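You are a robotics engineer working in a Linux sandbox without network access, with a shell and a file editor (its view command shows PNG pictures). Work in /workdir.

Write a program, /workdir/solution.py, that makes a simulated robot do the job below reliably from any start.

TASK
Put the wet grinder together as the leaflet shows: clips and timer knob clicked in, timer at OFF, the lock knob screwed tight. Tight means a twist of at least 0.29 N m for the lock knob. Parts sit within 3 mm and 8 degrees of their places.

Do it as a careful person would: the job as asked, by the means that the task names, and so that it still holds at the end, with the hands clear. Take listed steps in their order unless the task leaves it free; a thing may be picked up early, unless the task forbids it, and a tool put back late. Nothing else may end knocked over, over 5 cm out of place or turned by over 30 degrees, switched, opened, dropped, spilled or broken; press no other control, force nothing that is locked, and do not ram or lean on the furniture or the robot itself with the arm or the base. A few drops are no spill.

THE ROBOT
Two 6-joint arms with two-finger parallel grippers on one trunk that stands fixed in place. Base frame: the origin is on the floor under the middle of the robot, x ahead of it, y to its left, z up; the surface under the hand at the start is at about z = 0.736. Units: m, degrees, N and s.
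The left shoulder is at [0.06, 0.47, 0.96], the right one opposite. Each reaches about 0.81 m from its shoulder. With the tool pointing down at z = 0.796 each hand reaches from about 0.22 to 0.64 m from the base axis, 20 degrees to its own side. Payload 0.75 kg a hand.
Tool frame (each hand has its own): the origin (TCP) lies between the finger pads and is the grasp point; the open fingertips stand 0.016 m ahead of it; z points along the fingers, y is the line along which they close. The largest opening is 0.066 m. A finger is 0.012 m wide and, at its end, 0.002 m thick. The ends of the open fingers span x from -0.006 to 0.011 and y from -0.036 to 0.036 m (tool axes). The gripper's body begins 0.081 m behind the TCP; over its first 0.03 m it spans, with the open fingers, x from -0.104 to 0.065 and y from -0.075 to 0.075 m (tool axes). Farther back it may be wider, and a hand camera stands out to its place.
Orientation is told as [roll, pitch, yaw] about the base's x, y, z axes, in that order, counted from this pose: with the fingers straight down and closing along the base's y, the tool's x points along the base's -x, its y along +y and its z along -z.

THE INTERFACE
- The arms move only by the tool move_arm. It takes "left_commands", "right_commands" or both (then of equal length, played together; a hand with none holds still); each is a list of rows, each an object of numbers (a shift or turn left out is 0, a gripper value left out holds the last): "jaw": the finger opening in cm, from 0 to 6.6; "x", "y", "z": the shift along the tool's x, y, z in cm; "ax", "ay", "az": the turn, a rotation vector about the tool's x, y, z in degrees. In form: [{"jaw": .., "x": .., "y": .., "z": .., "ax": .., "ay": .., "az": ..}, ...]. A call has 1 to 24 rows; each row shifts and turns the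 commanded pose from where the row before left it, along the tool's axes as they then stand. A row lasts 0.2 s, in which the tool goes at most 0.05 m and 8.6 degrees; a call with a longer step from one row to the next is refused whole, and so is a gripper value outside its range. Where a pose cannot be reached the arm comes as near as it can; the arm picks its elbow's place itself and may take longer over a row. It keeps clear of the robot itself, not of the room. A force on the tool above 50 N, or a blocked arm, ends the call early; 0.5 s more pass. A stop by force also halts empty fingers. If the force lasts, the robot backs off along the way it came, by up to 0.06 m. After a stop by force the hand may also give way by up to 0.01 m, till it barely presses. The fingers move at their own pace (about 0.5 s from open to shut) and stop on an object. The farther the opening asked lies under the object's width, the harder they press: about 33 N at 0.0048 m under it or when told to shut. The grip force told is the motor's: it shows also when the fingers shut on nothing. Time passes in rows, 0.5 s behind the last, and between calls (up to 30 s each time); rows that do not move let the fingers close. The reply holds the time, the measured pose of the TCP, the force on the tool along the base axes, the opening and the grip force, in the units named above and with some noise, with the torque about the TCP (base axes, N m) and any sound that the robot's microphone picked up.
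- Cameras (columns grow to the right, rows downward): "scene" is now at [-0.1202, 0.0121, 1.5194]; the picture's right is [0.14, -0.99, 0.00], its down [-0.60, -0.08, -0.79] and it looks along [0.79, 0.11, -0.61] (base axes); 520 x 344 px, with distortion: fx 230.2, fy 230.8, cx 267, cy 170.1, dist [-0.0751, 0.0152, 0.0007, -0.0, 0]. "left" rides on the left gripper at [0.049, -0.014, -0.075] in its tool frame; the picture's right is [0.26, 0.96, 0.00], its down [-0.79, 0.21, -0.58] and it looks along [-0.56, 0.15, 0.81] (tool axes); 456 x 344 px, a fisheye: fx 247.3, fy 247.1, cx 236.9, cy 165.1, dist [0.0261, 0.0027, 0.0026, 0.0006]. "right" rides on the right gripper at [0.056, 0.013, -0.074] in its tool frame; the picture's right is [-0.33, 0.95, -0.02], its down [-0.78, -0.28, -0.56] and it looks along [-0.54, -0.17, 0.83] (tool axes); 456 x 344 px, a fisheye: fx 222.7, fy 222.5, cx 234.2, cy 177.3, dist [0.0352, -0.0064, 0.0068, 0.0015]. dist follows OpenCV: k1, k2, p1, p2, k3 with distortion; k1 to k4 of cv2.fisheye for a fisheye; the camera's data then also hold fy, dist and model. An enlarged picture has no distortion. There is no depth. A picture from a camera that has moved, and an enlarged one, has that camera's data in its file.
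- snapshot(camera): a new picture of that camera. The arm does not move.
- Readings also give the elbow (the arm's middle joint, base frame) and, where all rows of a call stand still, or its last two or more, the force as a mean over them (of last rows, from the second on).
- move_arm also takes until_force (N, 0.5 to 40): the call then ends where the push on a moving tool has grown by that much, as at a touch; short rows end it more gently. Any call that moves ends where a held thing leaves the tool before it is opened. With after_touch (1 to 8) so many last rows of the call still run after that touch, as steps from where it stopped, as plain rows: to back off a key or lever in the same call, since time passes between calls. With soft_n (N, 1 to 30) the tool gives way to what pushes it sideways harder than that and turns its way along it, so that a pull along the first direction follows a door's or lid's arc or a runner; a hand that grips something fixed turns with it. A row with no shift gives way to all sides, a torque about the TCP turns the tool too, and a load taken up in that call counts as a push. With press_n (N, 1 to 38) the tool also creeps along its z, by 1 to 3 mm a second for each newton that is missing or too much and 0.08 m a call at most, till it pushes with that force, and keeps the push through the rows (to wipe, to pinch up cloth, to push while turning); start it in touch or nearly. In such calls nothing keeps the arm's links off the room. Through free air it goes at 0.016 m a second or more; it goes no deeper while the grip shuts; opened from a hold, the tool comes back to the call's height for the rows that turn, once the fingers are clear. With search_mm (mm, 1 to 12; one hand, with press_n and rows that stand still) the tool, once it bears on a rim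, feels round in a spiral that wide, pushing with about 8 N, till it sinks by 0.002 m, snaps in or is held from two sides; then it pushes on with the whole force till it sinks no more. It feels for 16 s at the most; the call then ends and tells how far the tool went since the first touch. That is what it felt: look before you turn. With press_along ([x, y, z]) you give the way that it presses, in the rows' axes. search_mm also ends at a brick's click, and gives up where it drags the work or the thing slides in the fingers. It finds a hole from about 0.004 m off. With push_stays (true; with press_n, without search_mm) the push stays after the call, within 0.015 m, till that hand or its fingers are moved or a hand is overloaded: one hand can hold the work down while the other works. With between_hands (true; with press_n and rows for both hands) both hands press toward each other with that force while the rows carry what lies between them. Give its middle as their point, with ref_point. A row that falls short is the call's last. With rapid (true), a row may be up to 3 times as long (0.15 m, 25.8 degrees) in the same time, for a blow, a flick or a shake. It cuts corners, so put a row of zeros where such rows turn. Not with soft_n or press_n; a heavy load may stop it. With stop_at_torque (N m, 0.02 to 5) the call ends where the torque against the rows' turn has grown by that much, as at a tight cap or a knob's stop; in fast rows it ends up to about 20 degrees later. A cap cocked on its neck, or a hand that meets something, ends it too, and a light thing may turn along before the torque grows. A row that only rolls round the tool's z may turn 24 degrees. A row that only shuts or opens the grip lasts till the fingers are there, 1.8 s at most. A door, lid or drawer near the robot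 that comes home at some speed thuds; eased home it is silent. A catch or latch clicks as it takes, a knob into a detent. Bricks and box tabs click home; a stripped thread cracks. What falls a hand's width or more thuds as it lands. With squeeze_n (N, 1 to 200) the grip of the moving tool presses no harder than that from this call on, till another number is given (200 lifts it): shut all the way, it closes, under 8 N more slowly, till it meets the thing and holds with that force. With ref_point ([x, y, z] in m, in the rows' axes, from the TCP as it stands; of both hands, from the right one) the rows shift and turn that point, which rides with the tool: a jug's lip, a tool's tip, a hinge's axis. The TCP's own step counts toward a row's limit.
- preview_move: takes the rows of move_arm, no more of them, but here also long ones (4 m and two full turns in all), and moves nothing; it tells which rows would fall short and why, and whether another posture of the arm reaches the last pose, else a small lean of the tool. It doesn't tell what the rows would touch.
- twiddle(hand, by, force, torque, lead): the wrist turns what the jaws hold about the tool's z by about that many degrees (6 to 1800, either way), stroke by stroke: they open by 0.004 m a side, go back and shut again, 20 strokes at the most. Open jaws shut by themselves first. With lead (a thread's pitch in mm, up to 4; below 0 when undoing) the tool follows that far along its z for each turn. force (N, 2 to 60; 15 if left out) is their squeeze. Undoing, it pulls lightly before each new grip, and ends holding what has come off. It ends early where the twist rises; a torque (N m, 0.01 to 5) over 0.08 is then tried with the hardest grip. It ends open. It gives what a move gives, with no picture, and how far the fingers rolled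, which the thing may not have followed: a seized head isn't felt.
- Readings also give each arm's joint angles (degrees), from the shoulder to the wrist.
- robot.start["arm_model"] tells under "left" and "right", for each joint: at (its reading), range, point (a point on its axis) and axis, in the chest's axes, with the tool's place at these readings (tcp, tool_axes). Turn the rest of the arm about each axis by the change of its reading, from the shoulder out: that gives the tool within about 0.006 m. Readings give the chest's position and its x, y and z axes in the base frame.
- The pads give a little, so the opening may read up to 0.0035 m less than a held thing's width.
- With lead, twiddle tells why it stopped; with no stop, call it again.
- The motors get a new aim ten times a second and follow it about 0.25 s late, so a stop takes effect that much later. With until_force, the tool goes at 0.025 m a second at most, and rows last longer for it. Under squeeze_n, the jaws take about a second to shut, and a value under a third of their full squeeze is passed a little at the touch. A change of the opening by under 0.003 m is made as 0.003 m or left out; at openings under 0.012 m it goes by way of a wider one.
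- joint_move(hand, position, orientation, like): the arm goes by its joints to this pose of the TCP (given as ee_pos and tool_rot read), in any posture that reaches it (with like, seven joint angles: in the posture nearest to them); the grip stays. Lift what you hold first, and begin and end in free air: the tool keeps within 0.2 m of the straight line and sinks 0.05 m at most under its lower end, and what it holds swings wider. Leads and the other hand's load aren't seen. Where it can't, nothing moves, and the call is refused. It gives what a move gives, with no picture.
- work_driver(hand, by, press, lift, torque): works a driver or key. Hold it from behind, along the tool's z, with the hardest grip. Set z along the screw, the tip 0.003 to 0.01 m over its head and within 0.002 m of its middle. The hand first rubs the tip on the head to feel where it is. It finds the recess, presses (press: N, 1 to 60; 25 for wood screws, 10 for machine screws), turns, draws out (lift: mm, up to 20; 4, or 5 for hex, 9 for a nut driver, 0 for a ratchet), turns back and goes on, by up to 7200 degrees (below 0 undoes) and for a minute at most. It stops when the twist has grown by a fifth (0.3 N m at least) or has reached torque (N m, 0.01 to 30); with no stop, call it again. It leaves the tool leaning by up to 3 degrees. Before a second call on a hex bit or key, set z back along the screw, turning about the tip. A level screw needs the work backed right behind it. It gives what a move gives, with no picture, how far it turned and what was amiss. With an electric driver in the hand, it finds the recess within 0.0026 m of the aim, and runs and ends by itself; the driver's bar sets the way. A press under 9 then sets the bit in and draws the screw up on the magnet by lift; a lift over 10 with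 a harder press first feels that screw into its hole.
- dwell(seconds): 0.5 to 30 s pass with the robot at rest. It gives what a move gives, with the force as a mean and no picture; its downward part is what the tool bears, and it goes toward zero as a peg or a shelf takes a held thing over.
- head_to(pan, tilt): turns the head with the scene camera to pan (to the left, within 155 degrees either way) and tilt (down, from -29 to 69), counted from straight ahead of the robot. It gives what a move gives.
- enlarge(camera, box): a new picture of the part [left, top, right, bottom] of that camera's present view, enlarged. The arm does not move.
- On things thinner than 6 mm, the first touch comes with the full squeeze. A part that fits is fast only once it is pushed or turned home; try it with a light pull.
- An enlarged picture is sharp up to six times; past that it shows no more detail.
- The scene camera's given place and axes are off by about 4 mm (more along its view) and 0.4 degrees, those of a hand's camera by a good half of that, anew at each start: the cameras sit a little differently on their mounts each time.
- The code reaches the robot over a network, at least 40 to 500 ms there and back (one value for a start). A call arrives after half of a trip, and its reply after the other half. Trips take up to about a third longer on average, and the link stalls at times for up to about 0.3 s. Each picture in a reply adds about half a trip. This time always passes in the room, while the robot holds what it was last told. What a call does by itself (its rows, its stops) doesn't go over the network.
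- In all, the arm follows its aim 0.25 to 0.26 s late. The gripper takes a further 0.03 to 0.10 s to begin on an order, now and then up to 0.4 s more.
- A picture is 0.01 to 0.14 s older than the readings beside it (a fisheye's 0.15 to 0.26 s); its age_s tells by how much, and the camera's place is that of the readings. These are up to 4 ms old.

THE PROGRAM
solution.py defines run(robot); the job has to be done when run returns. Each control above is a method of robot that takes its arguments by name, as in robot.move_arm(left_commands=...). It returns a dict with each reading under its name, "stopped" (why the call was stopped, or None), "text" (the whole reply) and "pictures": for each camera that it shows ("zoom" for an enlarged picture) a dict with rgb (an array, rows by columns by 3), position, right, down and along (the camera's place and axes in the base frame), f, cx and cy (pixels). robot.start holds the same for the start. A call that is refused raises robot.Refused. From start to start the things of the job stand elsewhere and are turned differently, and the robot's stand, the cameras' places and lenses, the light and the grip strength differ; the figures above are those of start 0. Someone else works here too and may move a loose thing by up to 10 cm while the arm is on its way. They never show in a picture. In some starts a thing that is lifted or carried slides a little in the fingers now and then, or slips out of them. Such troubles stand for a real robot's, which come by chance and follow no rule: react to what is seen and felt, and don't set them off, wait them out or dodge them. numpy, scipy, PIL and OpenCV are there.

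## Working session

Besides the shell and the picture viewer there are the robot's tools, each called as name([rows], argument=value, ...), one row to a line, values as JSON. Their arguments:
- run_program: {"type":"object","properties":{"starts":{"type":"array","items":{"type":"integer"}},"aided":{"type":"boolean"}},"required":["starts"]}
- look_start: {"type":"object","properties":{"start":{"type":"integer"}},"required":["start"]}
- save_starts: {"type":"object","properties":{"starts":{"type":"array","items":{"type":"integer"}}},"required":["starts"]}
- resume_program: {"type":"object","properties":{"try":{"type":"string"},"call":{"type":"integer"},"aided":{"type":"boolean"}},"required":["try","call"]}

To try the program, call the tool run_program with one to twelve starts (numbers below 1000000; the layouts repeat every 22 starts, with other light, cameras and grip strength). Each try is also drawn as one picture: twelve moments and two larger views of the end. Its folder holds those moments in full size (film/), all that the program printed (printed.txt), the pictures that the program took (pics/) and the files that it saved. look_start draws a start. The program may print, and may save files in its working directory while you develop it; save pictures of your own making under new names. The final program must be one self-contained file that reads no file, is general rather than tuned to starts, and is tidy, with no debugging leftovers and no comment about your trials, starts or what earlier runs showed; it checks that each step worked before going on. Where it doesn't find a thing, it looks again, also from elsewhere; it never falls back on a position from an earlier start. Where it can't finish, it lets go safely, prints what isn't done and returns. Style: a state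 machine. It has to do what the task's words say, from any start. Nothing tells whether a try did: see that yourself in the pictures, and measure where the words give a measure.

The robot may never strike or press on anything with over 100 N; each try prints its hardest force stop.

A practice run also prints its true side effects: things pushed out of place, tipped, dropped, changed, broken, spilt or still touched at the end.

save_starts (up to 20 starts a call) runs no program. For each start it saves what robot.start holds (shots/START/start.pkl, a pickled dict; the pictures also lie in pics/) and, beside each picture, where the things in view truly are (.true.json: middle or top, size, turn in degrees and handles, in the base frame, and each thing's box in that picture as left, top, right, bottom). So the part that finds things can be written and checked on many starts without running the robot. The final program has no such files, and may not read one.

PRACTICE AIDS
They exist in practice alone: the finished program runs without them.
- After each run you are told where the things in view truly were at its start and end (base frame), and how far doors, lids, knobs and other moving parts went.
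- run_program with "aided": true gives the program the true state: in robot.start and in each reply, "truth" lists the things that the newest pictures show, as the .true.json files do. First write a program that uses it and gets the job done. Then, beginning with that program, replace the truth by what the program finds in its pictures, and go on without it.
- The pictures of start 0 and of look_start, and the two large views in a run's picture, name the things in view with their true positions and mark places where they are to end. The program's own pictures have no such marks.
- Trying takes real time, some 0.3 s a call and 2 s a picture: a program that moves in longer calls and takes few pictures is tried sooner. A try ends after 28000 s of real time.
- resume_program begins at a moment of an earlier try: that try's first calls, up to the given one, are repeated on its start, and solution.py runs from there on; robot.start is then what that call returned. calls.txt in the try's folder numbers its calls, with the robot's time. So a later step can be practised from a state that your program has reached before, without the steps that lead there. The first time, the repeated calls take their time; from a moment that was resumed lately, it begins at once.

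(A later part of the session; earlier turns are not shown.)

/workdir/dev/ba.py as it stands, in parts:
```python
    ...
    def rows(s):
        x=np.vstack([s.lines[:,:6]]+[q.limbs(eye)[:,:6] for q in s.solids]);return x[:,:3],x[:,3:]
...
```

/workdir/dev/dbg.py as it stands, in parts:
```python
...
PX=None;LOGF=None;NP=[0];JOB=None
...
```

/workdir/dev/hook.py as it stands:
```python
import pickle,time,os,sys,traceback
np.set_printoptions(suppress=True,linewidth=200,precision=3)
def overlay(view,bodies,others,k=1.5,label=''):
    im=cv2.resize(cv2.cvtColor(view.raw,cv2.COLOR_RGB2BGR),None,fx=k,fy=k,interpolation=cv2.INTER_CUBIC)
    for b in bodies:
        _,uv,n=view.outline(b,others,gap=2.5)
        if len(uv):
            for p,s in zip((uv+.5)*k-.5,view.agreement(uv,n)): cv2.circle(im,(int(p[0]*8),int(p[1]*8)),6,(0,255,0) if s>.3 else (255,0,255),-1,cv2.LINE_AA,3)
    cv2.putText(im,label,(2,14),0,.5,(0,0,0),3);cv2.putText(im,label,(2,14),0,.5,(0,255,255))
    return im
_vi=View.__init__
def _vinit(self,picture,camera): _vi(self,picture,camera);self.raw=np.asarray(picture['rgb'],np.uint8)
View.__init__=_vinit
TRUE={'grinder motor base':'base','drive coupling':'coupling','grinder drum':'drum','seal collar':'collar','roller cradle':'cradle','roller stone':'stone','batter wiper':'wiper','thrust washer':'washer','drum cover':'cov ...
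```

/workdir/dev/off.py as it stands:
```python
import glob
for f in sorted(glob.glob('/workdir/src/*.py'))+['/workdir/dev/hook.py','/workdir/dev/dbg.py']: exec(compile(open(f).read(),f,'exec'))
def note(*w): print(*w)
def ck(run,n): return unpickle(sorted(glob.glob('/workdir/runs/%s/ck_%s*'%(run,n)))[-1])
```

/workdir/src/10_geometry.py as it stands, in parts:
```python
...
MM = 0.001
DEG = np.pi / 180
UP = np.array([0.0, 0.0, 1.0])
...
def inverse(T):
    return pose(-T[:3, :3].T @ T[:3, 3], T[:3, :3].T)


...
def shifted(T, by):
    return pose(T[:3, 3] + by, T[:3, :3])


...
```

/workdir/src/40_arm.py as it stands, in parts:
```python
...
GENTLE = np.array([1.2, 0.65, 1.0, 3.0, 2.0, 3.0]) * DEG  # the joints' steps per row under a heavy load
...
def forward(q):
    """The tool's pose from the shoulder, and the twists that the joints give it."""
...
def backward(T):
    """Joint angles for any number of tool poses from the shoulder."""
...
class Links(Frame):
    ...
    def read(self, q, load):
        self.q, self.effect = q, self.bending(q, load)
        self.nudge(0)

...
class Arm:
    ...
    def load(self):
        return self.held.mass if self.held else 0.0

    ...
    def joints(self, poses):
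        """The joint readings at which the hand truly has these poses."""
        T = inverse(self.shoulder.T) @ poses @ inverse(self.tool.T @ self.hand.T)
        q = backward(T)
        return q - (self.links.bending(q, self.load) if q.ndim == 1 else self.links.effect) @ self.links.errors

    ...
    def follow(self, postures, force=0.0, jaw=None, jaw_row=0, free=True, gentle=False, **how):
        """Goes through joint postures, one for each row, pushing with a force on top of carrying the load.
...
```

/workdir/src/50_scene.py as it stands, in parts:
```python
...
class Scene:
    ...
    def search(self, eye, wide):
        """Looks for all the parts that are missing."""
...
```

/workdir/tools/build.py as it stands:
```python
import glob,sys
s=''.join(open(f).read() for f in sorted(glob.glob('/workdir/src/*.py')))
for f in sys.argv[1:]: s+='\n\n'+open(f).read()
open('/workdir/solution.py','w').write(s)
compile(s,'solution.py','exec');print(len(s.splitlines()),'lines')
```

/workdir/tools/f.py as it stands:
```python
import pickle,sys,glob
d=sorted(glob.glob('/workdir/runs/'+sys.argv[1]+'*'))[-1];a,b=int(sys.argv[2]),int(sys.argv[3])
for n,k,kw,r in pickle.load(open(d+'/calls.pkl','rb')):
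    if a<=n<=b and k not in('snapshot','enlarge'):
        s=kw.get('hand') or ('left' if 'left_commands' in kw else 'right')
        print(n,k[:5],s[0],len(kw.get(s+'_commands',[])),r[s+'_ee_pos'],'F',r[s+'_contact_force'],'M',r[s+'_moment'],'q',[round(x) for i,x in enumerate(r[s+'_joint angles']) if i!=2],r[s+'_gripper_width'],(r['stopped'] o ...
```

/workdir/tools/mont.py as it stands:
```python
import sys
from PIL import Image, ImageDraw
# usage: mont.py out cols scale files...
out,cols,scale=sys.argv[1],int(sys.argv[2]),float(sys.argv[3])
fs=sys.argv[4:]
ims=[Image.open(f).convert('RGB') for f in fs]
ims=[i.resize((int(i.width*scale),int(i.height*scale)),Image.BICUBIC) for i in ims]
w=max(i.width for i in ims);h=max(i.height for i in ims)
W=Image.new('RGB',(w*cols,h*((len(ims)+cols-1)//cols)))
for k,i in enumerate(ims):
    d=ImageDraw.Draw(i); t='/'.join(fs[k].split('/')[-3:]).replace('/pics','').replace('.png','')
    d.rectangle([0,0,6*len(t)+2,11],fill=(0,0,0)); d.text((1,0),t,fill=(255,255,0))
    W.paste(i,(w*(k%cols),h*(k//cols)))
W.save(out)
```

```bash
cd /workdir && python tools/f.py 040_start0 90 112; python tools/rows.py 040_start0 98 99 100 103 132; grep -n "" runs/040_start0/log.txt | sed -n '/pick drum/,+22p' | cut -c1-150
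```

```text
90 move_ l 12 [0.5001, 0.3298, 0.865] F [-12.5, 4.0, 2.3] M [0.18, 0.38, -0.07] q [17, 17, 111, 4, 29, -3] 0.0392 
92 move_ l 4 [0.5016, 0.3292, 0.8491] F [2.8, -1.5, 6.3] M [0.16, 0.42, -0.05] q [17, 19, 111, 5, 26, -4] 0.0392 
94 move_ l 3 [0.5004, 0.3297, 0.8345] F [3.8, 0.5, 6.5] M [0.07, 0.37, -0.05] q [17, 21, 112, 5, 24, -4] 0.0392 
95 move_ l 4 [0.4982, 0.33, 0.8002] F [4.4, -1.0, 6.9] M [0.13, 0.4, -0.08] q [17, 25, 113, 6, 18, -5] 0.0392 
96 move_ l 2 [0.4988, 0.329, 0.7985] F [-11.0, 2.3, 5.2] M [0.13, 0.29, -0.03] q [17, 25, 113, 6, 18, -5] 0.0392 
97 move_ l 1 [0.4992, 0.3291, 0.7985] F [-12.6, 3.4, 3.7] M [0.2, -0.4, 0.01] q [17, 25, 113, 5, 18, -5] 0.0224 
98 move_ l 10 [0.5031, 0.3291, 0.8317] F [1.1, 1.0, -26.5] M [-0.14, -0.47, 0.03] q [17, 21, 111, 3, 24, -2] 0.0224 
99 move_ l 4 [0.5043, 0.3293, 0.8225] F [-2.6, 1.6, -5.2] M [-0.01, 0.16, 0.02] q [17, 23, 111, 3, 22, -2] 0.0224 
100 move_ l 24 [0.4992, 0.3289, 0.8237] F [2.1, -0.4, -4.6] M [0.04, 0.38, 0.01] q [17, 23, 109, 4, 28, -2] 0.0224 row 10 (left hand): the arm was blocked; the commanded pose
102 joint l 0 [0.4998, 0.3291, 0.8239] F [-10.5, 2.8, -14.0] M [-0.14, -0.34, 0.04] q [17, 23, 109, 3, 28, -2] 0.0224 
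103 move_ l 24 [0.5067, 0.3265, 0.8287] F [1.1, -1.5, -5.5] M [0.0, -0.26, -0.05] q [17, 23, 108, 4, 29, -2] 0.0224 row 10 (left hand): the arm was blocked; the commanded pose
105 joint l 0 [0.5083, 0.3267, 0.8298] F [-10.1, 3.2, -13.3] M [-0.17, -0.45, 0.02] q [17, 23, 107, 3, 29, -2] 0.0222 
106 move_ l 24 [0.5128, 0.324, 0.8345] F [2.9, -1.3, -5.0] M [0.08, 0.37, -0.02] q [17, 24, 106, 3, 31, -1] 0.0222 row 9 (left hand): the arm was blocked; the commanded pose 
108 joint l 0 [0.5143, 0.3241, 0.8354] F [-11.5, 3.0, -14.7] M [-0.17, -0.41, 0.05] q [17, 24, 105, 3, 31, -1] 0.0222 
109 move_ l 24 [0.5197, 0.3225, 0.8402] F [2.5, -0.8, -4.2] M [0.0, 0.13, 0.04] q [17, 24, 104, 3, 32, -1] 0.0222 row 9 (left hand): the arm was blocked; the commanded pose 
111 joint l 0 [0.5214, 0.3224, 0.8418] F [-12.0, 3.9, -14.2] M [-0.21, -0.43, 0.05] q [17, 24, 104, 2, 32, -1] 0.0222 
112 move_ l 13 [0.5018, 0.3294, 0.8121] F [10.5, -4.0, -12.4] M [0.09, 0.42, -0.01] q [17, 24, 112, 5, 21, -4] 0.0222 
98 from [-17.1  25.3 113.   -5.4  18.2   4.8] [0.4992, 0.3291, 0.7985] [-12.6, 3.4, 3.7]
   1 [-17.1  22.8 111.7  -5.   18.4   4.1] [0.513 0.325 0.825]
   2 [-17.1  20.7 110.9  -4.7  19.    4. ] [0.521 0.323 0.846]
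   3 [-17.1  20.2 110.9  -4.6  19.6   3.8] [0.521 0.323 0.85 ]
   4 [-17.1  19.6 110.8  -4.4  20.3   3.7] [0.521 0.323 0.854]
   5 [-17.1  19.1 110.7  -4.3  20.9   3.6] [0.52  0.323 0.858]
   6 [-17.1  18.6 110.5  -4.2  21.5   3.4] [0.52  0.323 0.862]
   7 [-17.1  18.  110.4  -4.1  22.1   3.3] [0.52  0.323 0.866]
   8 [-17.1  17.5 110.3  -4.   22.8   3.2] [0.519 0.323 0.87 ]
   9 [-17.1  17.2 110.2  -3.9  23.3   3.1] [0.519 0.323 0.873]
   10 [-17.1  16.8 110.1  -3.8  23.7   3. ] [0.519 0.324 0.876]
 to [-17.1  21.3 111.2  -3.   24.2   2.2] [0.5031, 0.3291, 0.8317] [1.1, 1.0, -26.5] 
99 from [-17.1  21.3 111.2  -3.   24.2   2.2] [0.5031, 0.3291, 0.8317] [1.1, 1.0, -26.5]
   1 [-17.1  20.2 109.9  -2.8  23.2   1.8] [0.517 0.325 0.85 ]
   2 [-17.1  20.6 110.6  -2.9  22.7   1.9] [0.513 0.327 0.843]
   3 [-17.1  21.1 110.7  -2.9  22.1   2. ] [0.513 0.327 0.84 ]
   4 [-17.1  21.3 110.7  -3.1  21.8   2. ] [0.513 0.326 0.838]
 to [-17.1  22.6 111.4  -2.7  22.5   1.5] [0.5043, 0.3293, 0.8225] [-2.6, 1.6, -5.2] 
100 from [-17.1  22.6 111.4  -2.7  22.5   1.5] [0.5043, 0.3293, 0.8225] [-2.6, 1.6, -5.2]
   1 [-17.1  19.4 110.   -3.6  22.4   2.1] [0.519 0.324 0.857]
   2 [-17.1  17.6 109.2  -4.   22.9   2.2] [0.525 0.321 0.876]
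   3 [-17.1  17.1 109.   -3.8  23.6   2. ] [0.525 0.321 0.88 ]
   4 [-17.1  16.6 108.9  -3.6  24.3   1.8] [0.525 0.321 0.884]
   5 [-17.1  16.1 108.7  -3.4  24.9   1.7] [0.524 0.322 0.888]
   6 [-17.1  15.6 108.5  -3.2  25.6   1.5] [0.524 0.322 0.892]
   7 [-17.1  15.  108.3  -3.2  26.4   1.4] [0.524 0.322 0.897]
   8 [-17.1  14.4 108.   -3.1  27.3   1.3] [0.523 0.322 0.903]
   9 [-17.1  13.8 107.7  -3.   28.1   1.2] [0.523 0.322 0.908]
   10 [-17.1  13.3 107.5  -2.9  29.    1.1] [0.523 0.322 0.913]
   11 [-17.1  12.7 107.2  -2.8  29.8   1. ] [0.522 0.323 0.918]
 to [-17.1  22.9 109.4  -3.5  27.9   2. ] [0.4992, 0.3289, 0.8237] [2.1, -0.4, -4.6] row 10 (left hand): the arm was blocked; the comm
103 from [-17.1  22.9 109.3  -3.2  28.    1.9] [0.4998, 0.3291, 0.8239] [-10.5, 2.8, -14.0]
   1 [-17.1  19.  107.6  -3.5  25.8   1.9] [0.524 0.322 0.868]
   2 [-17.1  17.8 107.1  -3.8  24.1   2.1] [0.534 0.319 0.884]
   3 [-17.1  17.3 107.   -3.6  24.9   2. ] [0.533 0.319 0.888]
   4 [-17.1  16.8 106.8  -3.5  25.7   1.8] [0.532 0.319 0.892]
   5 [-17.1  16.3 106.6  -3.3  26.6   1.7] [0.531 0.32  0.896]
   6 [-17.1  15.8 106.4  -3.1  27.4   1.5] [0.531 0.32  0.9  ]
   7 [-17.1  15.2 106.2  -3.1  28.2   1.4] [0.53  0.32  0.905]
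   8 [-17.1  14.7 105.9  -3.   29.1   1.3] [0.53  0.32  0.911]
   9 [-17.1  14.1 105.6  -2.9  29.9   1.2] [0.529 0.32  0.916]
   10 [-17.1  13.5 105.3  -2.8  30.8   1.2] [0.529 0.321 0.921]
   11 [-17.1  13.  104.9  -2.7  31.7   1.1] [0.528 0.321 0.926]
 to [-17.1  23.2 107.7  -3.7  28.8   2.2] [0.5067, 0.3265, 0.8287] [1.1, -1.5, -5.5] row 10 (left hand): the arm was blocked; the comm
132 from [-18.4  25.6 110.5   2.9  23.6 -11.3] [0.4983, 0.3287, 0.801] [-10.0, 2.8, -13.5]
   1 [-18.3  21.9 108.9   3.7  21.9 -12.3] [0.523 0.322 0.843]
   2 [-18.3  20.7 108.5   4.1  20.5 -12.6] [0.532 0.319 0.858]
   3 [-18.3  20.1 108.4   3.9  21.4 -12.4] [0.531 0.32  0.862]
   4 [-18.3  19.5 108.2   3.7  22.3 -12.2] [0.53  0.32  0.867]
   5 [-18.3  18.9 108.1   3.5  23.3 -12. ] [0.529 0.32  0.871]
   6 [-18.4  18.4 108.6   3.4  23.7 -11.9] [0.525 0.32  0.872]
   7 [-18.5  17.9 109.1   3.4  24.  -11.8] [0.522 0.321 0.872]
   8 [-18.6  17.4 109.6   3.3  24.4 -11.7] [0.518 0.321 0.873]
   9 [-18.6  16.9 109.6   3.2  24.8 -11.6] [0.517 0.321 0.876]
   10 [-18.6  16.5 109.7   3.2  25.2 -11.6] [0.516 0.321 0.879]
 to [-18.4  25.8 109.7   3.5  24.4 -11.9] [0.5009, 0.3283, 0.8025] [0.3, -0.2, -4.5] row 9 (left hand): the force on the tool passed i
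50:87 144s == pick drum cpu 29
51:91 154s   look 3 base:0.92/24 drum:0.78/440  base[0.1, 4.3, -0.0] drum[-4.1, 5.5, -1.3]
52:93 156s   look 3 base:0.91/13 drum:0.77/373  base[0.2, 4.2, -0.0] drum[-3.9, 5.2, -1.5]
53:96 160s at grip [-0.667, -0.364, -0.23]
54:97 161s width 22.4 24.0
55:99 165s mass -26.5 -5.2
56:99 165s == carry drum cpu 30
57:100 168s TROUBLE the left arm was stopped: stopped in row 10 (left hand): the arm was blocked; the commanded pose is now the measured one
58:100 168s == recover drum cpu 30
59:101 168s   look 2 base:0.81/252  base[-0.8, 4.6, -0.1]
60:101 168s   look 2 base:0.81/252  base[-0.9, 4.6, -0.1]
61:101 168s   look 2 base:0.81/252  base[-0.9, 4.6, -0.1]
62:101 168s == carry drum cpu 31
63:103 173s TROUBLE the left arm was stopped: stopped in row 10 (left hand): the arm was blocked; the commanded pose is now the measured one
64:103 173s == recover drum cpu 31
65:104 173s   look 2 base:0.81/252  base[-0.8, 4.6, -0.1]
66:104 173s   look 2 base:0.81/252  base[-0.8, 4.6, -0.1]
67:104 173s   look 2 base:0.81/252  base[-0.8, 4.6, -0.1]
68:104 173s == carry drum cpu 32
69:106 177s TROUBLE the left arm was stopped: stopped in row 9 (left hand): the arm was blocked; the commanded pose is now the measured one
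70:106 177s == recover drum cpu 32
71:107 177s   look 2 base:0.81/253  base[-0.7, 4.6, -0.1]
72:107 177s   look 2 base:0.81/253  base[-0.7, 4.6, -0.1]
89:121 196s == pick drum cpu 36
90:123 202s   look 3 base:0.86/22 drum:0.72/442  base[-0.2, 5.3, -0.2] drum[-3.4, 6.4, -1.7]
91:125 204s   look 3 base:0.90/13 drum:0.72/369  base[-0.1, 5.3, -0.2] drum[-3.1, 6.3, -1.7]
92:127 207s at grip [0.0, -1.1, 1.5]
93:128 208s width 22.8 24.0
94:129 211s TROUBLE the left arm was stopped: stopped in row 10 (left hand): the arm was blocked; the commanded pose is now the measured one
95:129 211s == recover drum cpu 36
96:130 211s   look 2 base:0.83/253  base[-0.3, 5.2, -0.2]
97:130 211s   look 2 base:0.83/253  base[-0.3, 5.2, -0.2]
98:130 211s   look 2 base:0.83/253  base[-0.3, 5.2, -0.2]
99:130 211s == put_back drum cpu 37
100:132 216s TROUBLE the left arm was stopped: stopped in row 9 (left hand): the force on the tool passed its limit at 50 N (the readings are from aft
101:132 216s == recover drum cpu 37
102:133 216s   look 2 base:0.84/253  base[-0.3, 5.2, -0.2]
103:133 216s   look 2 base:0.84/253  base[-0.3, 5.2, -0.2]
104:133 216s   look 2 base:0.84/253  base[-0.3, 5.2, -0.2]
105:133 216s == put_back drum cpu 38
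106:135 220s TROUBLE the left arm was stopped: stopped in row 8 (left hand): the force on the tool passed its limit at 50 N (the readings are from aft
107:135 220s == recover drum cpu 38
108:136 220s   look 2 base:0.84/253  base[-0.3, 5.2, -0.2]
109:136 220s   look 2 base:0.84/253  base[-0.3, 5.2, -0.2]
110:136 220s   look 2 base:0.84/253  base[-0.3, 5.2, -0.2]
111:136 220s == put_back drum cpu 39
```

```bash
cd /workdir && ls runs/040_start0/film runs/040_start0/*.png | head -30; python tools/rows.py 040_start0 129 135| cut -c1-120; python tools/f.py 040_start0 121 140;  python - <<'E'
import pickle
L=pickle.load(open('/workdir/runs/040_start0/calls.pkl','rb'))
for n,k,kw,r in L:
    if n in(98,100): print(n,r['text'])
E
python tools/mont.py /tmp/m.png 2 1 runs/040_start0/v101.jpg runs/040_start0/v130.jpg runs/040_start0/v093.jpg runs/040_start0/v125.jpg
```

```text
runs/040_start0/film.png

runs/040_start0/film:
00_0s.png
01_21s.png
02_33s.png
03_52s.png
04_69s.png
05_82s.png
06_103s.png
07_120s.png
08_149s.png
09_177s.png
10_197s.png
11_224s.png
129 from [-18.5  25.6 112.3   4.1  18.5 -12.4] [0.5021, 0.327, 0.7994] [3.1, 0.3, 7.2]
   1 [-18.3  23.  111.3   3.7  18.8 -12.2] [0.514 0.324 0.825]
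   2 [-18.4  20.9 110.    3.9  19.4 -12.4] [0.525 0.32  0.849]
   3 [-18.4  20.4 109.9   3.8  20.  -12.3] [0.525 0.32  0.853]
   4 [-18.4  19.8 109.9   3.7  20.6 -12.1] [0.524 0.32  0.857]
   5 [-18.4  19.3 109.7   3.6  21.2 -11.9] [0.524 0.321 0.861]
   6 [-18.4  18.8 109.6   3.5  21.8 -11.8] [0.524 0.321 0.865]
   7 [-18.4  18.3 109.5   3.4  22.5 -11.7] [0.523 0.321 0.869]
   8 [-18.4  17.8 109.4   3.3  23.1 -11.6] [0.523 0.321 0.873]
   9 [-18.4  17.4 109.3   3.2  23.6 -11.6] [0.523 0.321 0.876]
   10 [-18.4  17.  109.1   3.2  24.1 -11.5] [0.523 0.321 0.879]
 to [-18.4  25.6 110.6   3.3  23.7 -11.7] [0.4979, 0.3292, 0.8008] [3.7, -0.7, -4.5] row 10 (left hand): the arm was blo
135 from [-18.4  25.9 109.5   3.1  24.4 -11.5] [0.502, 0.3278, 0.8027] [-10.4, 2.7, -13.1]
   1 [-18.3  22.1 108.    3.8  22.6 -12.4] [0.526 0.321 0.845]
   2 [-18.3  20.9 107.6   4.   21.2 -12.6] [0.535 0.318 0.86 ]
   3 [-18.3  20.3 107.5   3.8  22.1 -12.4] [0.534 0.318 0.865]
   4 [-18.3  19.7 107.3   3.6  23.  -12.2] [0.533 0.318 0.869]
   5 [-18.3  19.1 107.2   3.5  23.9 -12. ] [0.532 0.319 0.874]
   6 [-18.3  18.6 107.8   3.4  24.2 -11.9] [0.528 0.32  0.874]
   7 [-18.4  18.  108.4   3.3  24.5 -11.8] [0.524 0.321 0.874]
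   8 [-18.4  17.5 109.1   3.2  24.8 -11.7] [0.521 0.322 0.874]
   9 [-18.5  17.  109.4   3.2  25.  -11.6] [0.519 0.322 0.876]
 to [-18.4  26.2 108.9   3.2  24.6 -11.6] [0.5049, 0.327, 0.8032] [-1.5, 0.7, -5.8] row 8 (left hand): the force on the 
122 move_ l 12 [0.5023, 0.3281, 0.8655] F [-10.2, 4.8, 3.0] M [0.06, 0.43, 0.04] q [18, 17, 110, -3, 28, 11] 0.0382 
124 move_ l 4 [0.503, 0.3284, 0.8482] F [2.6, -1.2, 5.7] M [0.07, 0.4, 0.06] q [18, 19, 111, -3, 26, 11] 0.0382 
126 move_ l 3 [0.5026, 0.3274, 0.8351] F [2.6, -0.9, 5.0] M [0.18, 0.38, 0.03] q [18, 21, 111, -3, 24, 11] 0.0382 
127 move_ l 4 [0.5019, 0.3265, 0.8] F [2.9, -2.1, 6.3] M [0.12, 0.4, 0.05] q [18, 26, 112, -3, 19, 11] 0.0382 
128 move_ l 1 [0.5021, 0.327, 0.7994] F [3.1, 0.3, 7.2] M [-0.17, 0.52, -0.12] q [18, 26, 112, -4, 18, 12] 0.0228 
129 move_ l 10 [0.4979, 0.3292, 0.8008] F [3.7, -0.7, -4.5] M [-0.02, 0.27, 0.08] q [18, 26, 111, -3, 24, 12] 0.0228 row 10 (left hand): the arm was blocked; the commanded pose
131 joint l 0 [0.4983, 0.3287, 0.801] F [-10.0, 2.8, -13.5] M [0.03, 0.01, -0.03] q [18, 26, 110, -3, 24, 11] 0.0228 
132 move_ l 16 [0.5009, 0.3283, 0.8025] F [0.3, -0.2, -4.5] M [0.06, 0.26, 0.07] q [18, 26, 110, -4, 24, 12] 0.0228 row 9 (left hand): the force on the tool passed its limit a
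134 joint l 0 [0.502, 0.3278, 0.8027] F [-10.4, 2.7, -13.1] M [-0.02, -0.12, -0.02] q [18, 26, 110, -3, 24, 12] 0.0228 
135 move_ l 16 [0.5049, 0.327, 0.8032] F [-1.5, 0.7, -5.8] M [-0.15, -0.15, -0.02] q [18, 26, 109, -3, 25, 12] 0.0228 row 8 (left hand): the force on the tool passed its limit a
137 joint l 0 [0.5059, 0.3263, 0.8039] F [-11.6, 2.9, -12.0] M [0.04, -0.12, -0.04] q [18, 26, 109, -3, 25, 11] 0.0228 
138 move_ l 17 [0.5055, 0.3274, 0.8018] F [-7.8, 3.1, -6.2] M [-0.12, -0.14, 0.07] q [18, 26, 108, -3, 25, 12] 0.0228 row 9 (left hand): the force on the tool passed its limit a
98 time_s: 163.8
left_ee_pos: [0.5031, 0.3291, 0.8317]
left_tool_rot: [-1.5, -23.3, -16.4]
left_contact_force: [1.1, 1.0, -26.5]
left_moment: [-0.14, -0.47, 0.03]
left_gripper_width: 0.0224
left_grip_force: 33.4
left_joint angles: [17.1, 21.3, 0.0, 111.2, 3.0, 24.2, -2.2]
left_elbow: [0.2169, 0.4221, 1.2179]
right_ee_pos: [0.2447, -0.4475, 1.0774]
right_tool_rot: [-2.0, 2.3, -1.3]
right_contact_force: [3.0, 0.3, 5.5]
right_moment: [0.05, 0.04, -0.02]
right_gripper_width: 0.058
right_grip_force: 0.0
right_joint angles: [8.6, -31.0, 0.0, 115.4, -1.6, 98.2, 9.6]
right_elbow: [-0.0421, -0.4849, 1.248]
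left joints allow a turn about the tool's z of: [170.0, -180.0]
chest position: [0.0001, 0.0, 0.9601]
chest axes: [[1.0, 0.0, -0.0002], [0.0, 1.0, -0.0001], [0.0002, 0.0001, 1.0]]
head pan, tilt: [0.0, 47.0]
100 time_s: 168.3
left_ee_pos: [0.4992, 0.3289, 0.8237]
left_tool_rot: [-2.1, -19.8, -15.9]
left_contact_force: [2.1, -0.4, -4.6]
left_moment: [0.04, 0.38, 0.01]
left_gripper_width: 0.0224
left_grip_force: 33.6
left_joint angles: [17.1, 22.9, 0.0, 109.4, 3.5, 27.9, -2.0]
left_elbow: [0.224, 0.4202, 1.213]
right_ee_pos: [0.2447, -0.4475, 1.0774]
right_tool_rot: [-2.0, 2.3, -1.3]
right_contact_force: [-0.4, -0.9, -1.0]
right_moment: [0.06, 0.03, 0.03]
right_gripper_width: 0.058
right_grip_force: 0.1
right_joint angles: [8.6, -31.0, 0.0, 115.4, -1.6, 98.2, 9.6]
right_elbow: [-0.0421, -0.4849, 1.248]
left joints allow a turn about the tool's z of: [170.0, -170.0]
chest position: [0.0001, 0.0, 0.9601]
chest axes: [[1.0, 0.0, -0.0002], [0.0, 1.0, -0.0002], [0.0002, 0.0002, 1.0]]
head pan, tilt: [0.0, 47.0]
stops so far: 1
stopped in row 10 (left hand): the arm was blocked; the commanded pose is now the measured one
```

View /tmp/m.png

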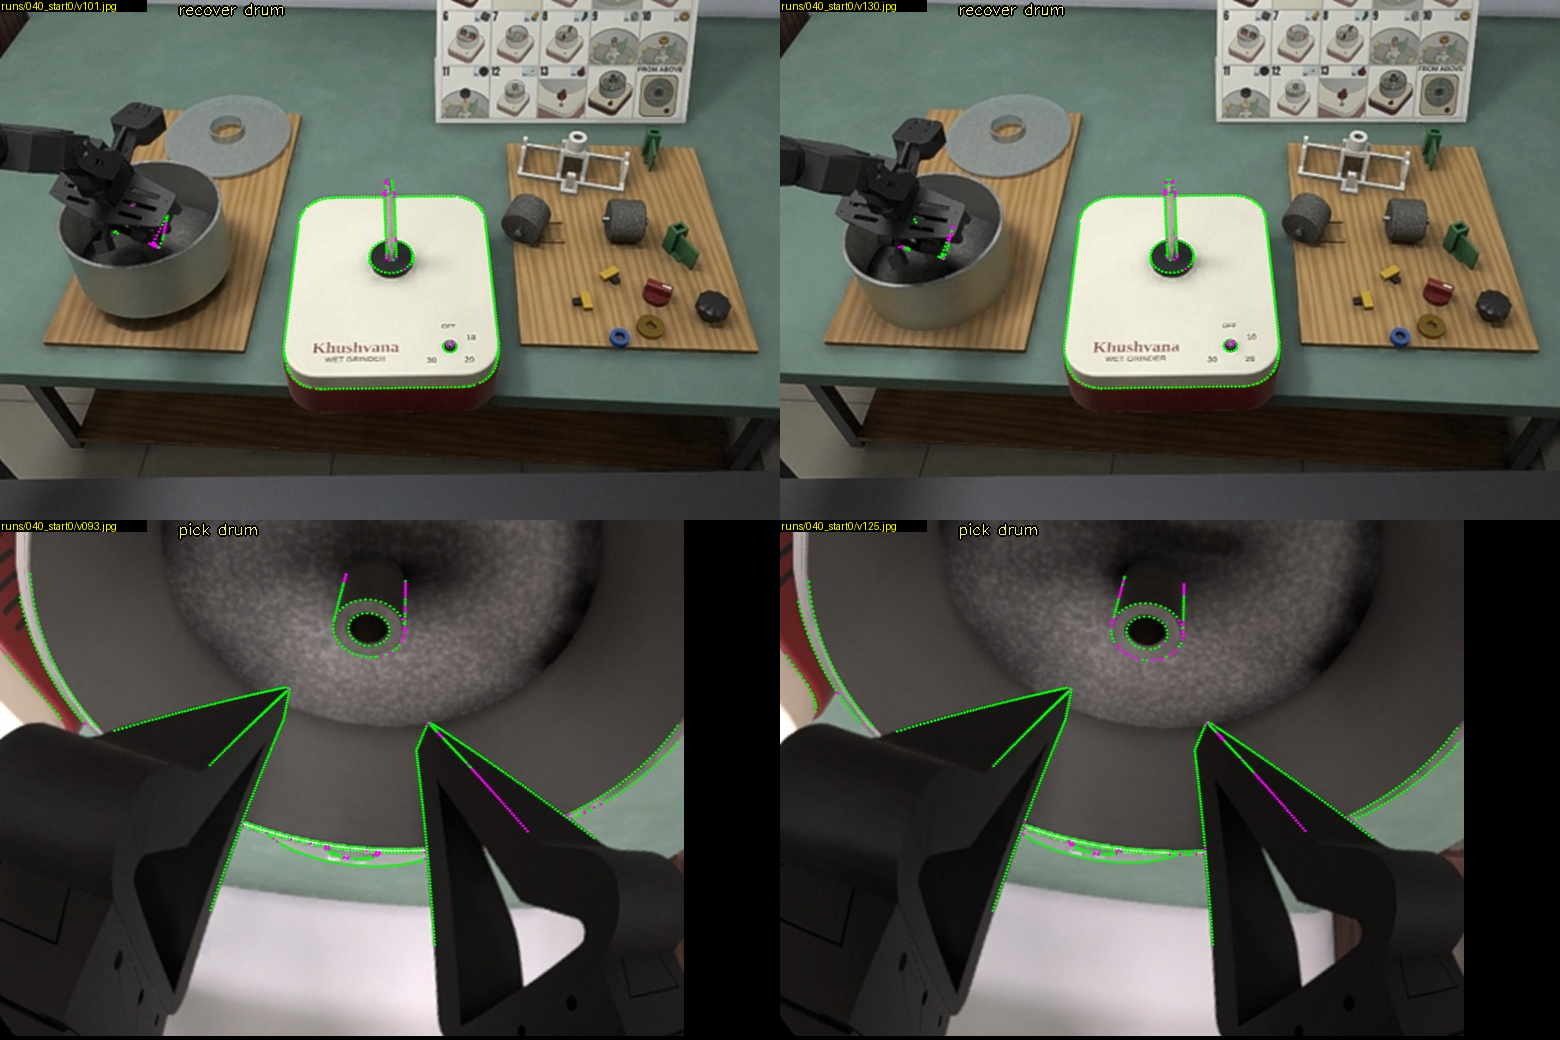

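```bash
cd /workdir && cat > /tmp/a.py <<'E'
exec(open('/workdir/dev/off.py').read())
np.set_printoptions(suppress=True,linewidth=200,precision=1)
D=pickle.load(open('/tmp/rows.pkl','rb'))
for run in sorted({c['run'] for c in D}):
    log=open('runs/%s/log.txt'%run).read()
    m=re.search(r'(\d+) \d+s == pick drum',log);e=re.search(r'(\d+) \d+s == (release drum|recover drum)',log)
    if not m: continue
    print(run,re.findall(r'mass.*',log)[:1])
    for c in D:
        if c['run']==run and c['s']=='left' and c['g']>20 and int(m[1])<c['n']<=int(e[1]):
            print('  ',c['n'],len(c['A'])-1,'q',c['q'][1:3],'dq',(c['q']-c['q0'])[1:3],'err',(c['q']-c['A'][-1])[[1,2,4]],'r %.3f'%np.hypot(*forward(np.radians(c['q']))[0][:2,3]),c['F'],(c['stop'] or '')[30:60])
E
python /tmp/a.py
```

```text
040_start0 ['mass -26.5 -5.2']
   97 1 q [ 25.3 113. ] dq [0. 0.] err [0.1 0.7 0.4] r 0.461 [-12.6   3.4   3.7] 
   98 10 q [ 21.3 111.2] dq [-4.  -1.8] err [4.5 1.1 0.5] r 0.465 [  1.1   1.  -26.5] 
   99 4 q [ 22.6 111.4] dq [1.3 0.2] err [1.3 0.7 0.7] r 0.466 [-2.6  1.6 -5.2] 
   100 10 q [ 22.9 109.4] dq [ 0.3 -2. ] err [ 9.6  1.9 -1.1] r 0.461 [ 2.1 -0.4 -4.6]  the arm was blocked; the comm
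040_start10 ['mass -24.0 -2.6']
   77 1 q [ 30.2 107.8] dq [0. 0.] err [2.4 0.3 0.3] r 0.462 [ 4.2 -0.2 -1.4] 
   78 10 q [ 25.9 106.8] dq [-4.3 -1. ] err [ 4.4  1.1 -0.2] r 0.463 [  1.3  -1.2 -24. ] 
   79 4 q [ 27.  106.8] dq [1.1 0. ] err [ 1.2  0.4 -0.3] r 0.467 [ 1.5 -0.2 -2.6] 
   80 24 q [14.6 98.7] dq [-12.4  -8.1] err [4.2 1.2 0. ] r 0.466 [  2.8  -0.8 -21.5] 
   81 24 q [16.2 78.4] dq [  1.6 -20.3] err [1.5 1.4 0.4] r 0.510 [-17.3  13.6 -15. ] 
   82 24 q [21.2 59.4] dq [  5. -19.] err [4.1 1.8 0.1] r 0.547 [  1.5  -1.9 -19.1] 
   83 24 q [30.  55.9] dq [ 8.8 -3.5] err [1.2 1.2 0.7] r 0.593 [-1.5  1.5 -4.8] 
   84 6 q [32.7 56.2] dq [2.7 0.3] err [1.6 1.4 0.5] r 0.604 [-12.9  17.3 -12.4] 
   86 7 q [32.8 55.2] dq [ 0.1 -1. ] err [ 1.   2.  -0.3] r 0.605 [-0.9  3.4 -5.5] 
   87 7 q [33.6 53.9] dq [ 0.8 -1.3] err [1.6 0.8 0.5] r 0.607 [-5.8  7.7 -8.1] 
   88 4 q [33.6 54.8] dq [0.  0.9] err [ 1.7  1.7 -0. ] r 0.606 [ 5.8 -6.4 -3.4] 
   89 10 q [33.8 60.5] dq [0.2 5.7] err [1.6 0.9 0.3] r 0.606 [ 1.2 -1.8 -2.6] 
   90 18 q [38.7 71. ] dq [ 4.9 10.5] err [1.8 0.3 0.8] r 0.606 [ 0.2 -2.4 -2.8] 
040_start11 ['mass -23.7 -3.0']
   78 1 q [ 22.  117.6] dq [0.  0.2] err [ 0.2 -0.1  0.6] r 0.445 [ 4.5 -2.2  7.2] 
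   79 10 q [ 17.7 115.7] dq [-4.3 -1.9] err [4.  1.3 0.5] r 0.448 [ -0.3   1.2 -23.7] 
   80 4 q [ 18.9 115.7] dq [1.2 0. ] err [1.1 0.3 0.9] r 0.450 [ 1.8 -1.  -3. ] 
   81 24 q [  6.1 106.2] dq [-12.8  -9.5] err [3.6 1.9 0.2] r 0.452 [  1.5   0.3 -23. ] 
   82 24 q [ 7.3 86.6] dq [  1.2 -19.6] err [1.  2.2 0. ] r 0.482 [-18.    8.9 -18.5] 
   83 24 q [19.  66.9] dq [ 11.7 -19.7] err [1.7 1.4 0.3] r 0.541 [-19.6  16.5 -21.8] 
   84 24 q [21.  52.9] dq [  2. -14.] err [1.1 0.8 0.5] r 0.541 [ 2.8 -2.6 -1.4] 
   85 23 q [32.5 53.8] dq [11.5  0.9] err [1.9 1.  1. ] r 0.596 [-20.6  22.7 -18.4] 
   87 5 q [32.5 54.6] dq [0.  0.8] err [2.1 1.1 0.5] r 0.596 [ 8.  -7.9 -1.8] 
   88 5 q [32.5 55. ] dq [0.  0.4] err [2.2 1.6 0.1] r 0.596 [ 11.2 -12.3  -2.7] 
   89 5 q [32.5 54.4] dq [ 0.  -0.6] err [2.3 1.1 0.7] r 0.595 [-19.   20.7 -20.1] 
   90 11 q [32.5 59.7] dq [0.  5.3] err [ 4.5 -0.4  1.5] r 0.597 [ 18.2 -18.3  -4.7] 
   91 20 q [36.1 72.1] dq [ 3.6 12.4] err [1.5 0.7 0.7] r 0.597 [ 3.  -2.8 -3.2] 
040_start3 ['mass -20.9 -1.9']
   316 1 q [ 29.6 112.6] dq [0.1 0. ] err [ 0.8 -0.2 -0.2] r 0.371 [-0.2  0.9  5.4] 
   317 10 q [ 24.6 111.1] dq [-5.  -1.5] err [ 3.9  0.5 -0.6] r 0.376 [ -1.8   1.6 -20.9] 
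   318 4 q [ 25.7 111. ] dq [ 1.1 -0.1] err [ 1.1  0.1 -0.5] r 0.378 [ 0.7 -1.6 -1.9] 
   319 24 q [ 12.7 104.1] dq [-13.   -6.9] err [ 3.7  1.  -0.4] r 0.378 [ -0.4   1.  -19.5] 
   320 24 q [11.3 86.4] dq [ -1.4 -17.7] err [ 1.3  1.4 -0.4] r 0.425 [-15.1  12.1 -14.5] 
   321 24 q [21.4 71. ] dq [ 10.1 -15.4] err [ 1.2  2.2 -0.6] r 0.522 [-16.7  16.7 -15.2] 
   322 24 q [28.1 61.9] dq [ 6.7 -9.1] err [1.5 0.6 0.1] r 0.580 [ 2.8 -2.9 -1. ] 
   323 7 q [31.3 62.1] dq [3.2 0.2] err [ 1.8  0.6 -0.2] r 0.594 [ 2.9 -3.4 -1.4] 
   325 8 q [31.7 60.5] dq [ 0.4 -1.6] err [ 1.4  1.2 -0.1] r 0.591 [ 0.9 -2.  -1.7] 
   327 10 q [33.4 57.2] dq [ 1.7 -3.3] err [ 1.6  1.1 -0.4] r 0.593 [ 3.4 -6.4 -1.2] 
   328 5 q [33.8 56.6] dq [ 0.4 -0.6] err [1.9 0.6 0.2] r 0.593 [-12.5  13.4  -9.7] 
   329 8 q [34.5 61.6] dq [0.7 5. ] err [ 1.9 -0.3  0.3] r 0.595 [ 5.7 -5.  -0.2] 
   330 17 q [39.6 71.3] dq [5.1 9.7] err [ 1.9 -0.   0.1] r 0.594 [ 3.4 -3.9  1.1] 
040_start4 ['mass -25.9 -2.4']
   91 1 q [ 15.4 131.4] dq [0. 0.] err [ 0.  -0.1  0.1] r 0.362 [0.  0.3 7.7] 
   92 12 q [ 10.2 129. ] dq [-5.2 -2.4] err [3.9 0.8 0.4] r 0.370 [  0.5  -1.7 -25.9] 
   93 4 q [ 12.  129.1] dq [1.8 0.1] err [1.2 0.3 0.5] r 0.371 [ 1.9 -0.3 -2.4] 
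   94 24 q [ -1.3 121.7] dq [-13.3  -7.4] err [ 3.4  1.6 -0.2] r 0.377 [  3.4  -0.8 -24.9] 
   95 24 q [ -4.7 101.7] dq [ -3.4 -20. ] err [ 0.9  2.  -0.3] r 0.399 [-14.2   5.7 -19.3] 
   96 24 q [ 8.9 82.5] dq [ 13.6 -19.2] err [1.6 1.4 0.1] r 0.474 [-15.6  10.5 -20.2] 
   97 24 q [18.  63.3] dq [  9.1 -19.2] err [ 4.3  2.  -0.2] r 0.516 [  4.7  -2.4 -21.1] 
   98 24 q [22.6 50.7] dq [  4.6 -12.6] err [1.4 1.2 0.1] r 0.530 [-3.   3.8 -7.7] 
   99 23 q [33.9 50.8] dq [11.3  0.1] err [1.9 0.7 0.5] r 0.586 [-1.7  1.6 -6.2] 
   101 6 q [34.  51.1] dq [0.1 0.3] err [ 2.3 -0.2  1.1] r 0.586 [ 0.  -2.8 -3.8] 
   102 5 q [34.  52.5] dq [0.  1.4] err [2.4 1.  0.2] r 0.586 [ 5.8 -6.3 -4.1] 
   103 5 q [34.  52.4] dq [ 0.  -0.1] err [2.5 1.  0.3] r 0.585 [ 6.4 -6.4 -4.6] 
   104 11 q [34.  59.1] dq [0.  6.7] err [5.1 0.8 0.6] r 0.585 [ 21.3 -25.9  -9.5] 
   105 18 q [37.7 70.5] dq [ 3.7 11.4] err [1.9 0.4 0.8] r 0.586 [ 1.4  0.5 -3.2] 
040_start6 ['mass -23.7 -1.9']
   79 1 q [ 11.2 136.5] dq [0.1 0. ] err [ 0.2 -0.2  0.2] r 0.339 [-0.7  0.6  5.6] 
   80 12 q [  4.9 134.4] dq [-6.3 -2.1] err [2.9 1.  0.6] r 0.344 [  1.5  -2.4 -23.7] 
   81 4 q [  6.8 134.4] dq [1.9 0. ] err [0.9 0.  0.8] r 0.346 [ 1.6 -0.3 -1.9] 
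   82 24 q [ -6.4 126.8] dq [-13.2  -7.6] err [3.  1.4 0.2] r 0.348 [  3.7   0.6 -23.8] 
   83 24 q [-11.1 107.3] dq [ -4.7 -19.5] err [0.9 1.7 0.2] r 0.363 [-13.    5.7 -17.8] 
   84 24 q [ 3.1 87.4] dq [ 14.2 -19.9] err [1.1 1.7 0.1] r 0.440 [-13.7   9.6 -17.2] 
   85 24 q [15.5 67.1] dq [ 12.4 -20.3] err [3.6 1.7 0.1] r 0.500 [  0.    0.3 -19.9] 
   86 24 q [19.8 51.4] dq [  4.3 -15.7] err [1.5 0.1 1. ] r 0.507 [ 0.6 -1.4 -3.5] 
   87 24 q [31.9 52.9] dq [12.1  1.5] err [1.6 1.  0.7] r 0.572 [-7.5 10.1 -9.6] 
   88 3 q [32.7 52.8] dq [ 0.8 -0.1] err [1.6 0.9 0.6] r 0.576 [ -7.3   9.7 -10.4] 
   90 13 q [32.6 60.9] dq [-0.1  8.1] err [4.8 0.6 0.7] r 0.576 [ 20.6 -25.9  -6.6] 
   91 18 q [35.9 72. ] dq [ 3.3 11.1] err [1.4 0.3 0.9] r 0.577 [ 6.7 -8.1  4.8] 
040_start7 ['mass -22.1 -4.7']
   101 1 q [ 29. 111.] dq [0.1 0. ] err [ 0.3 -0.2  0.2] r 0.380 [ 4.6 -3.5  6.2] 
   102 10 q [ 24.  109.5] dq [-5.  -1.5] err [ 3.5  1.  -0.5] r 0.388 [ -0.7   1.9 -22.1] 
   103 4 q [ 25.2 109.5] dq [1.2 0. ] err [1.  0.1 0.1] r 0.388 [-0.1 -1.  -4.7] 
   104 24 q [ 11.6 101.3] dq [-13.6  -8.2] err [ 3.4  1.3 -0.5] r 0.387 [  0.6   1.1 -21.9] 
   105 24 q [13.2 81.2] dq [  1.6 -20.1] err [1.3 1.2 0.3] r 0.437 [-13.8  15.6 -16.6] 
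   106 24 q [20.6 60.3] dq [  7.4 -20.9] err [4.2 1.1 0.3] r 0.512 [ -0.3   1.7 -21.1] 
   107 24 q [29.4 56.3] dq [ 8.8 -4. ] err [1.2 1.  0.2] r 0.568 [ 2.8 -4.6 -0.9] 
   108 9 q [33.7 56.5] dq [4.3 0.2] err [1.7 1.  0.5] r 0.585 [-6.  10.7 -9.4] 
040_start8 ['mass -28.1 0.1']
   84 1 q [  1.7 148. ] dq [0.1 0. ] err [-0.1 -0.2  0.1] r 0.271 [ 2.5 -0.3 10.1] 
   85 14 q [ -5.3 145.1] dq [-7.  -2.9] err [3.  1.1 0.3] r 0.278 [  1.4   0.  -28.1] 
   86 6 q [ -3.2 145.4] dq [2.1 0.3] err [0.6 0.1 0.4] r 0.280 [2.1 1.1 0.1] 
   87 24 q [-16.5 137.2] dq [-13.3  -8.2] err [2.8 1.5 0.3] r 0.284 [  3.   -0.7 -25.7] 
   88 24 q [-24.2 117.2] dq [ -7.7 -20. ] err [ 0.8  1.8 -0.2] r 0.290 [-10.1   3.7 -21.4] 
   89 24 q [-8.8 98. ] dq [ 15.4 -19.2] err [0.8 1.6 0.2] r 0.370 [-15.7   8.1 -22.2] 
   90 24 q [ 5.9 79.7] dq [ 14.7 -18.3] err [1.3 1.7 0.1] r 0.447 [-17.9  13.1 -23.7] 
   91 24 q [13.9 59.7] dq [  8. -20.] err [3.9 1.6 0.2] r 0.475 [ -1.6   2.5 -22.8] 
   92 24 q [19.5 49.1] dq [  5.6 -10.6] err [1.2 0.8 0.4] r 0.492 [ 3.2 -2.7  0. ] 
   93 24 q [31.6 49.3] dq [12.1  0.2] err [1.5 0.7 0.5] r 0.561 [-0.2  0.7 -4.5] 
   94 4 q [32.9 49.3] dq [1.3 0. ] err [1.5 0.7 0.6] r 0.567 [ 1.4  0.6 -4.7] 
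   96 6 q [33.4 48.5] dq [ 0.5 -0.8] err [1.5 0.4 0.6] r 0.567 [ 3.8 -2.  -2.4] 
   97 5 q [33.6 48.8] dq [0.2 0.3] err [1.6 0.7 0.3] r 0.567 [-0.3  0.1 -4.9] 
   98 4 q [33.9 48.8] dq [0.3 0. ] err [1.8 0.7 0.4] r 0.567 [ 2.  -1.1 -4.9] 
   99 13 q [33.9 57.3] dq [0.  8.5] err [ 5.   1.3 -0.2] r 0.567 [ 28.8 -33.7  -6.2] 
   100 19 q [36.3 69.8] dq [ 2.4 12.5] err [1.4 0.6 0.2] r 0.568 [ 5.5 -4.9  1. ] 
040_start9 ['mass -27.7 -3.6']
   168 1 q [ 15.2 131.8] dq [0. 0.] err [ 0.1 -0.4  0.3] r 0.358 [ 3.1 -0.3  4.4] 
   169 12 q [ 10.1 130.3] dq [-5.1 -1.5] err [3.5 1.4 0. ] r 0.358 [ -1.2  -1.2 -27.7] 
   170 4 q [ 11.7 130.7] dq [1.6 0.4] err [0.8 0.4 0.1] r 0.358 [ 3.1  0.9 -3.6] 
   171 24 q [ -1.6 123.7] dq [-13.3  -7. ] err [3.3 1.6 0.2] r 0.361 [  1.7  -0.9 -26.6] 
   172 24 q [ -8.2 104. ] dq [ -6.6 -19.7] err [1.  1.8 0.1] r 0.373 [-15.9   6.9 -22.2] 
   173 24 q [ 6.9 81.3] dq [ 15.1 -22.7] err [1.6 1.6 0.4] r 0.461 [-18.7  12.3 -25.1] 
   174 24 q [14.5 58.3] dq [  7.6 -23. ] err [4.  1.4 0.6] r 0.494 [ -2.4   3.4 -25. ] 
   175 24 q [17.8 42.5] dq [  3.3 -15.8] err [1.6 0.6 0.7] r 0.487 [ -7.4  12.  -21.4] 
   176 24 q [29.7 42.7] dq [11.9  0.2] err [1.8 0.3 1.2] r 0.563 [ 1.  -2.9 -3.2] 
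   177 19 q [38.4 43.8] dq [8.7 1.1] err [1.8 1.2 0.5] r 0.607 [ 0.   0.9 -7.1] 
   179 5 q [38.3 44.2] dq [-0.1  0.4] err [1.7 1.2 0.5] r 0.605 [ 3.3 -6.1 -3.4] 
   180 5 q [38.5 44.1] dq [ 0.2 -0.1] err [1.8 1.1 0.7] r 0.604 [ -5.2   6.7 -10. ] 
   181 4 q [38.6 43.4] dq [ 0.1 -0.7] err [1.8 0.5 1.1] r 0.605 [ 3.6 -4.8 -4.3] 
   182 15 q [38.3 51.8] dq [-0.3  8.4] err [5.  0.4 0.7] r 0.606 [ 18.7 -27.2  -6.9] 
   183 20 q [40.9 64.5] dq [ 2.6 12.7] err [ 1.4 -0.3  1.4] r 0.606 [ 6.8 -7.3  9.7] 
   184 14 q [41.5 56.7] dq [ 0.6 -7.8] err [ 8.4  3.6 -1.5] r 0.605 [ 3.9 -5.6 -5.2]  the arm was blocked; the comm
```

```bash
cd /workdir && ls runs/040_start0/ck_09* && cat > /tmp/x.py <<'E'
RESUME='/workdir/runs/040_start0/ck_099_carry_drum.pkl'
def AFTER(J):
    a=J.arm
    def go(dz,n,label):
        T=a.hand.world;t=PX.t
        P=np.array([a.joints(shifted(T,dz*MM*UP*(k+1)/n)) for k in range(n)])
        try: a.follow(P,free=False)
        except Trouble as e: print(str(e)[24:70])
        e=(a.q-backward(inverse(a.root)@a.aim))/DEG if a.aim is not None else None
        print(label,dz,n,'rows',len(PX.log[-1][2]['left_commands']),'moved',((a.hand.at-T[:3,3])/MM).round(0),'F',a.force,'err',e if e is None else e.round(1)[1:3],'dt %.1f'%(PX.t-t))
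    GENTLE[:]*=5
    go(22,5,'short');go(22,5,'short');go(22,5,'short');go(-66,12,'down')
    go(66,15,'long');
    go((0.8225-a.reply['left_ee_pos'][2])*1000,12,'down')
    go(120,15,'faster')
    go((0.8225-a.reply['left_ee_pos'][2])*1000,15,'down')
    go(30,15,'slower')
    go((0.8225-a.reply['left_ee_pos'][2])*1000,8,'down')
    go(30,7,'7');go(34,8,'8');go(38,9,'9')
E
python tools/build.py dev/hook.py dev/dbg.py /tmp/x.py
```

```text
runs/040_start0/ck_099_carry_drum.pkl
2405 lines
```

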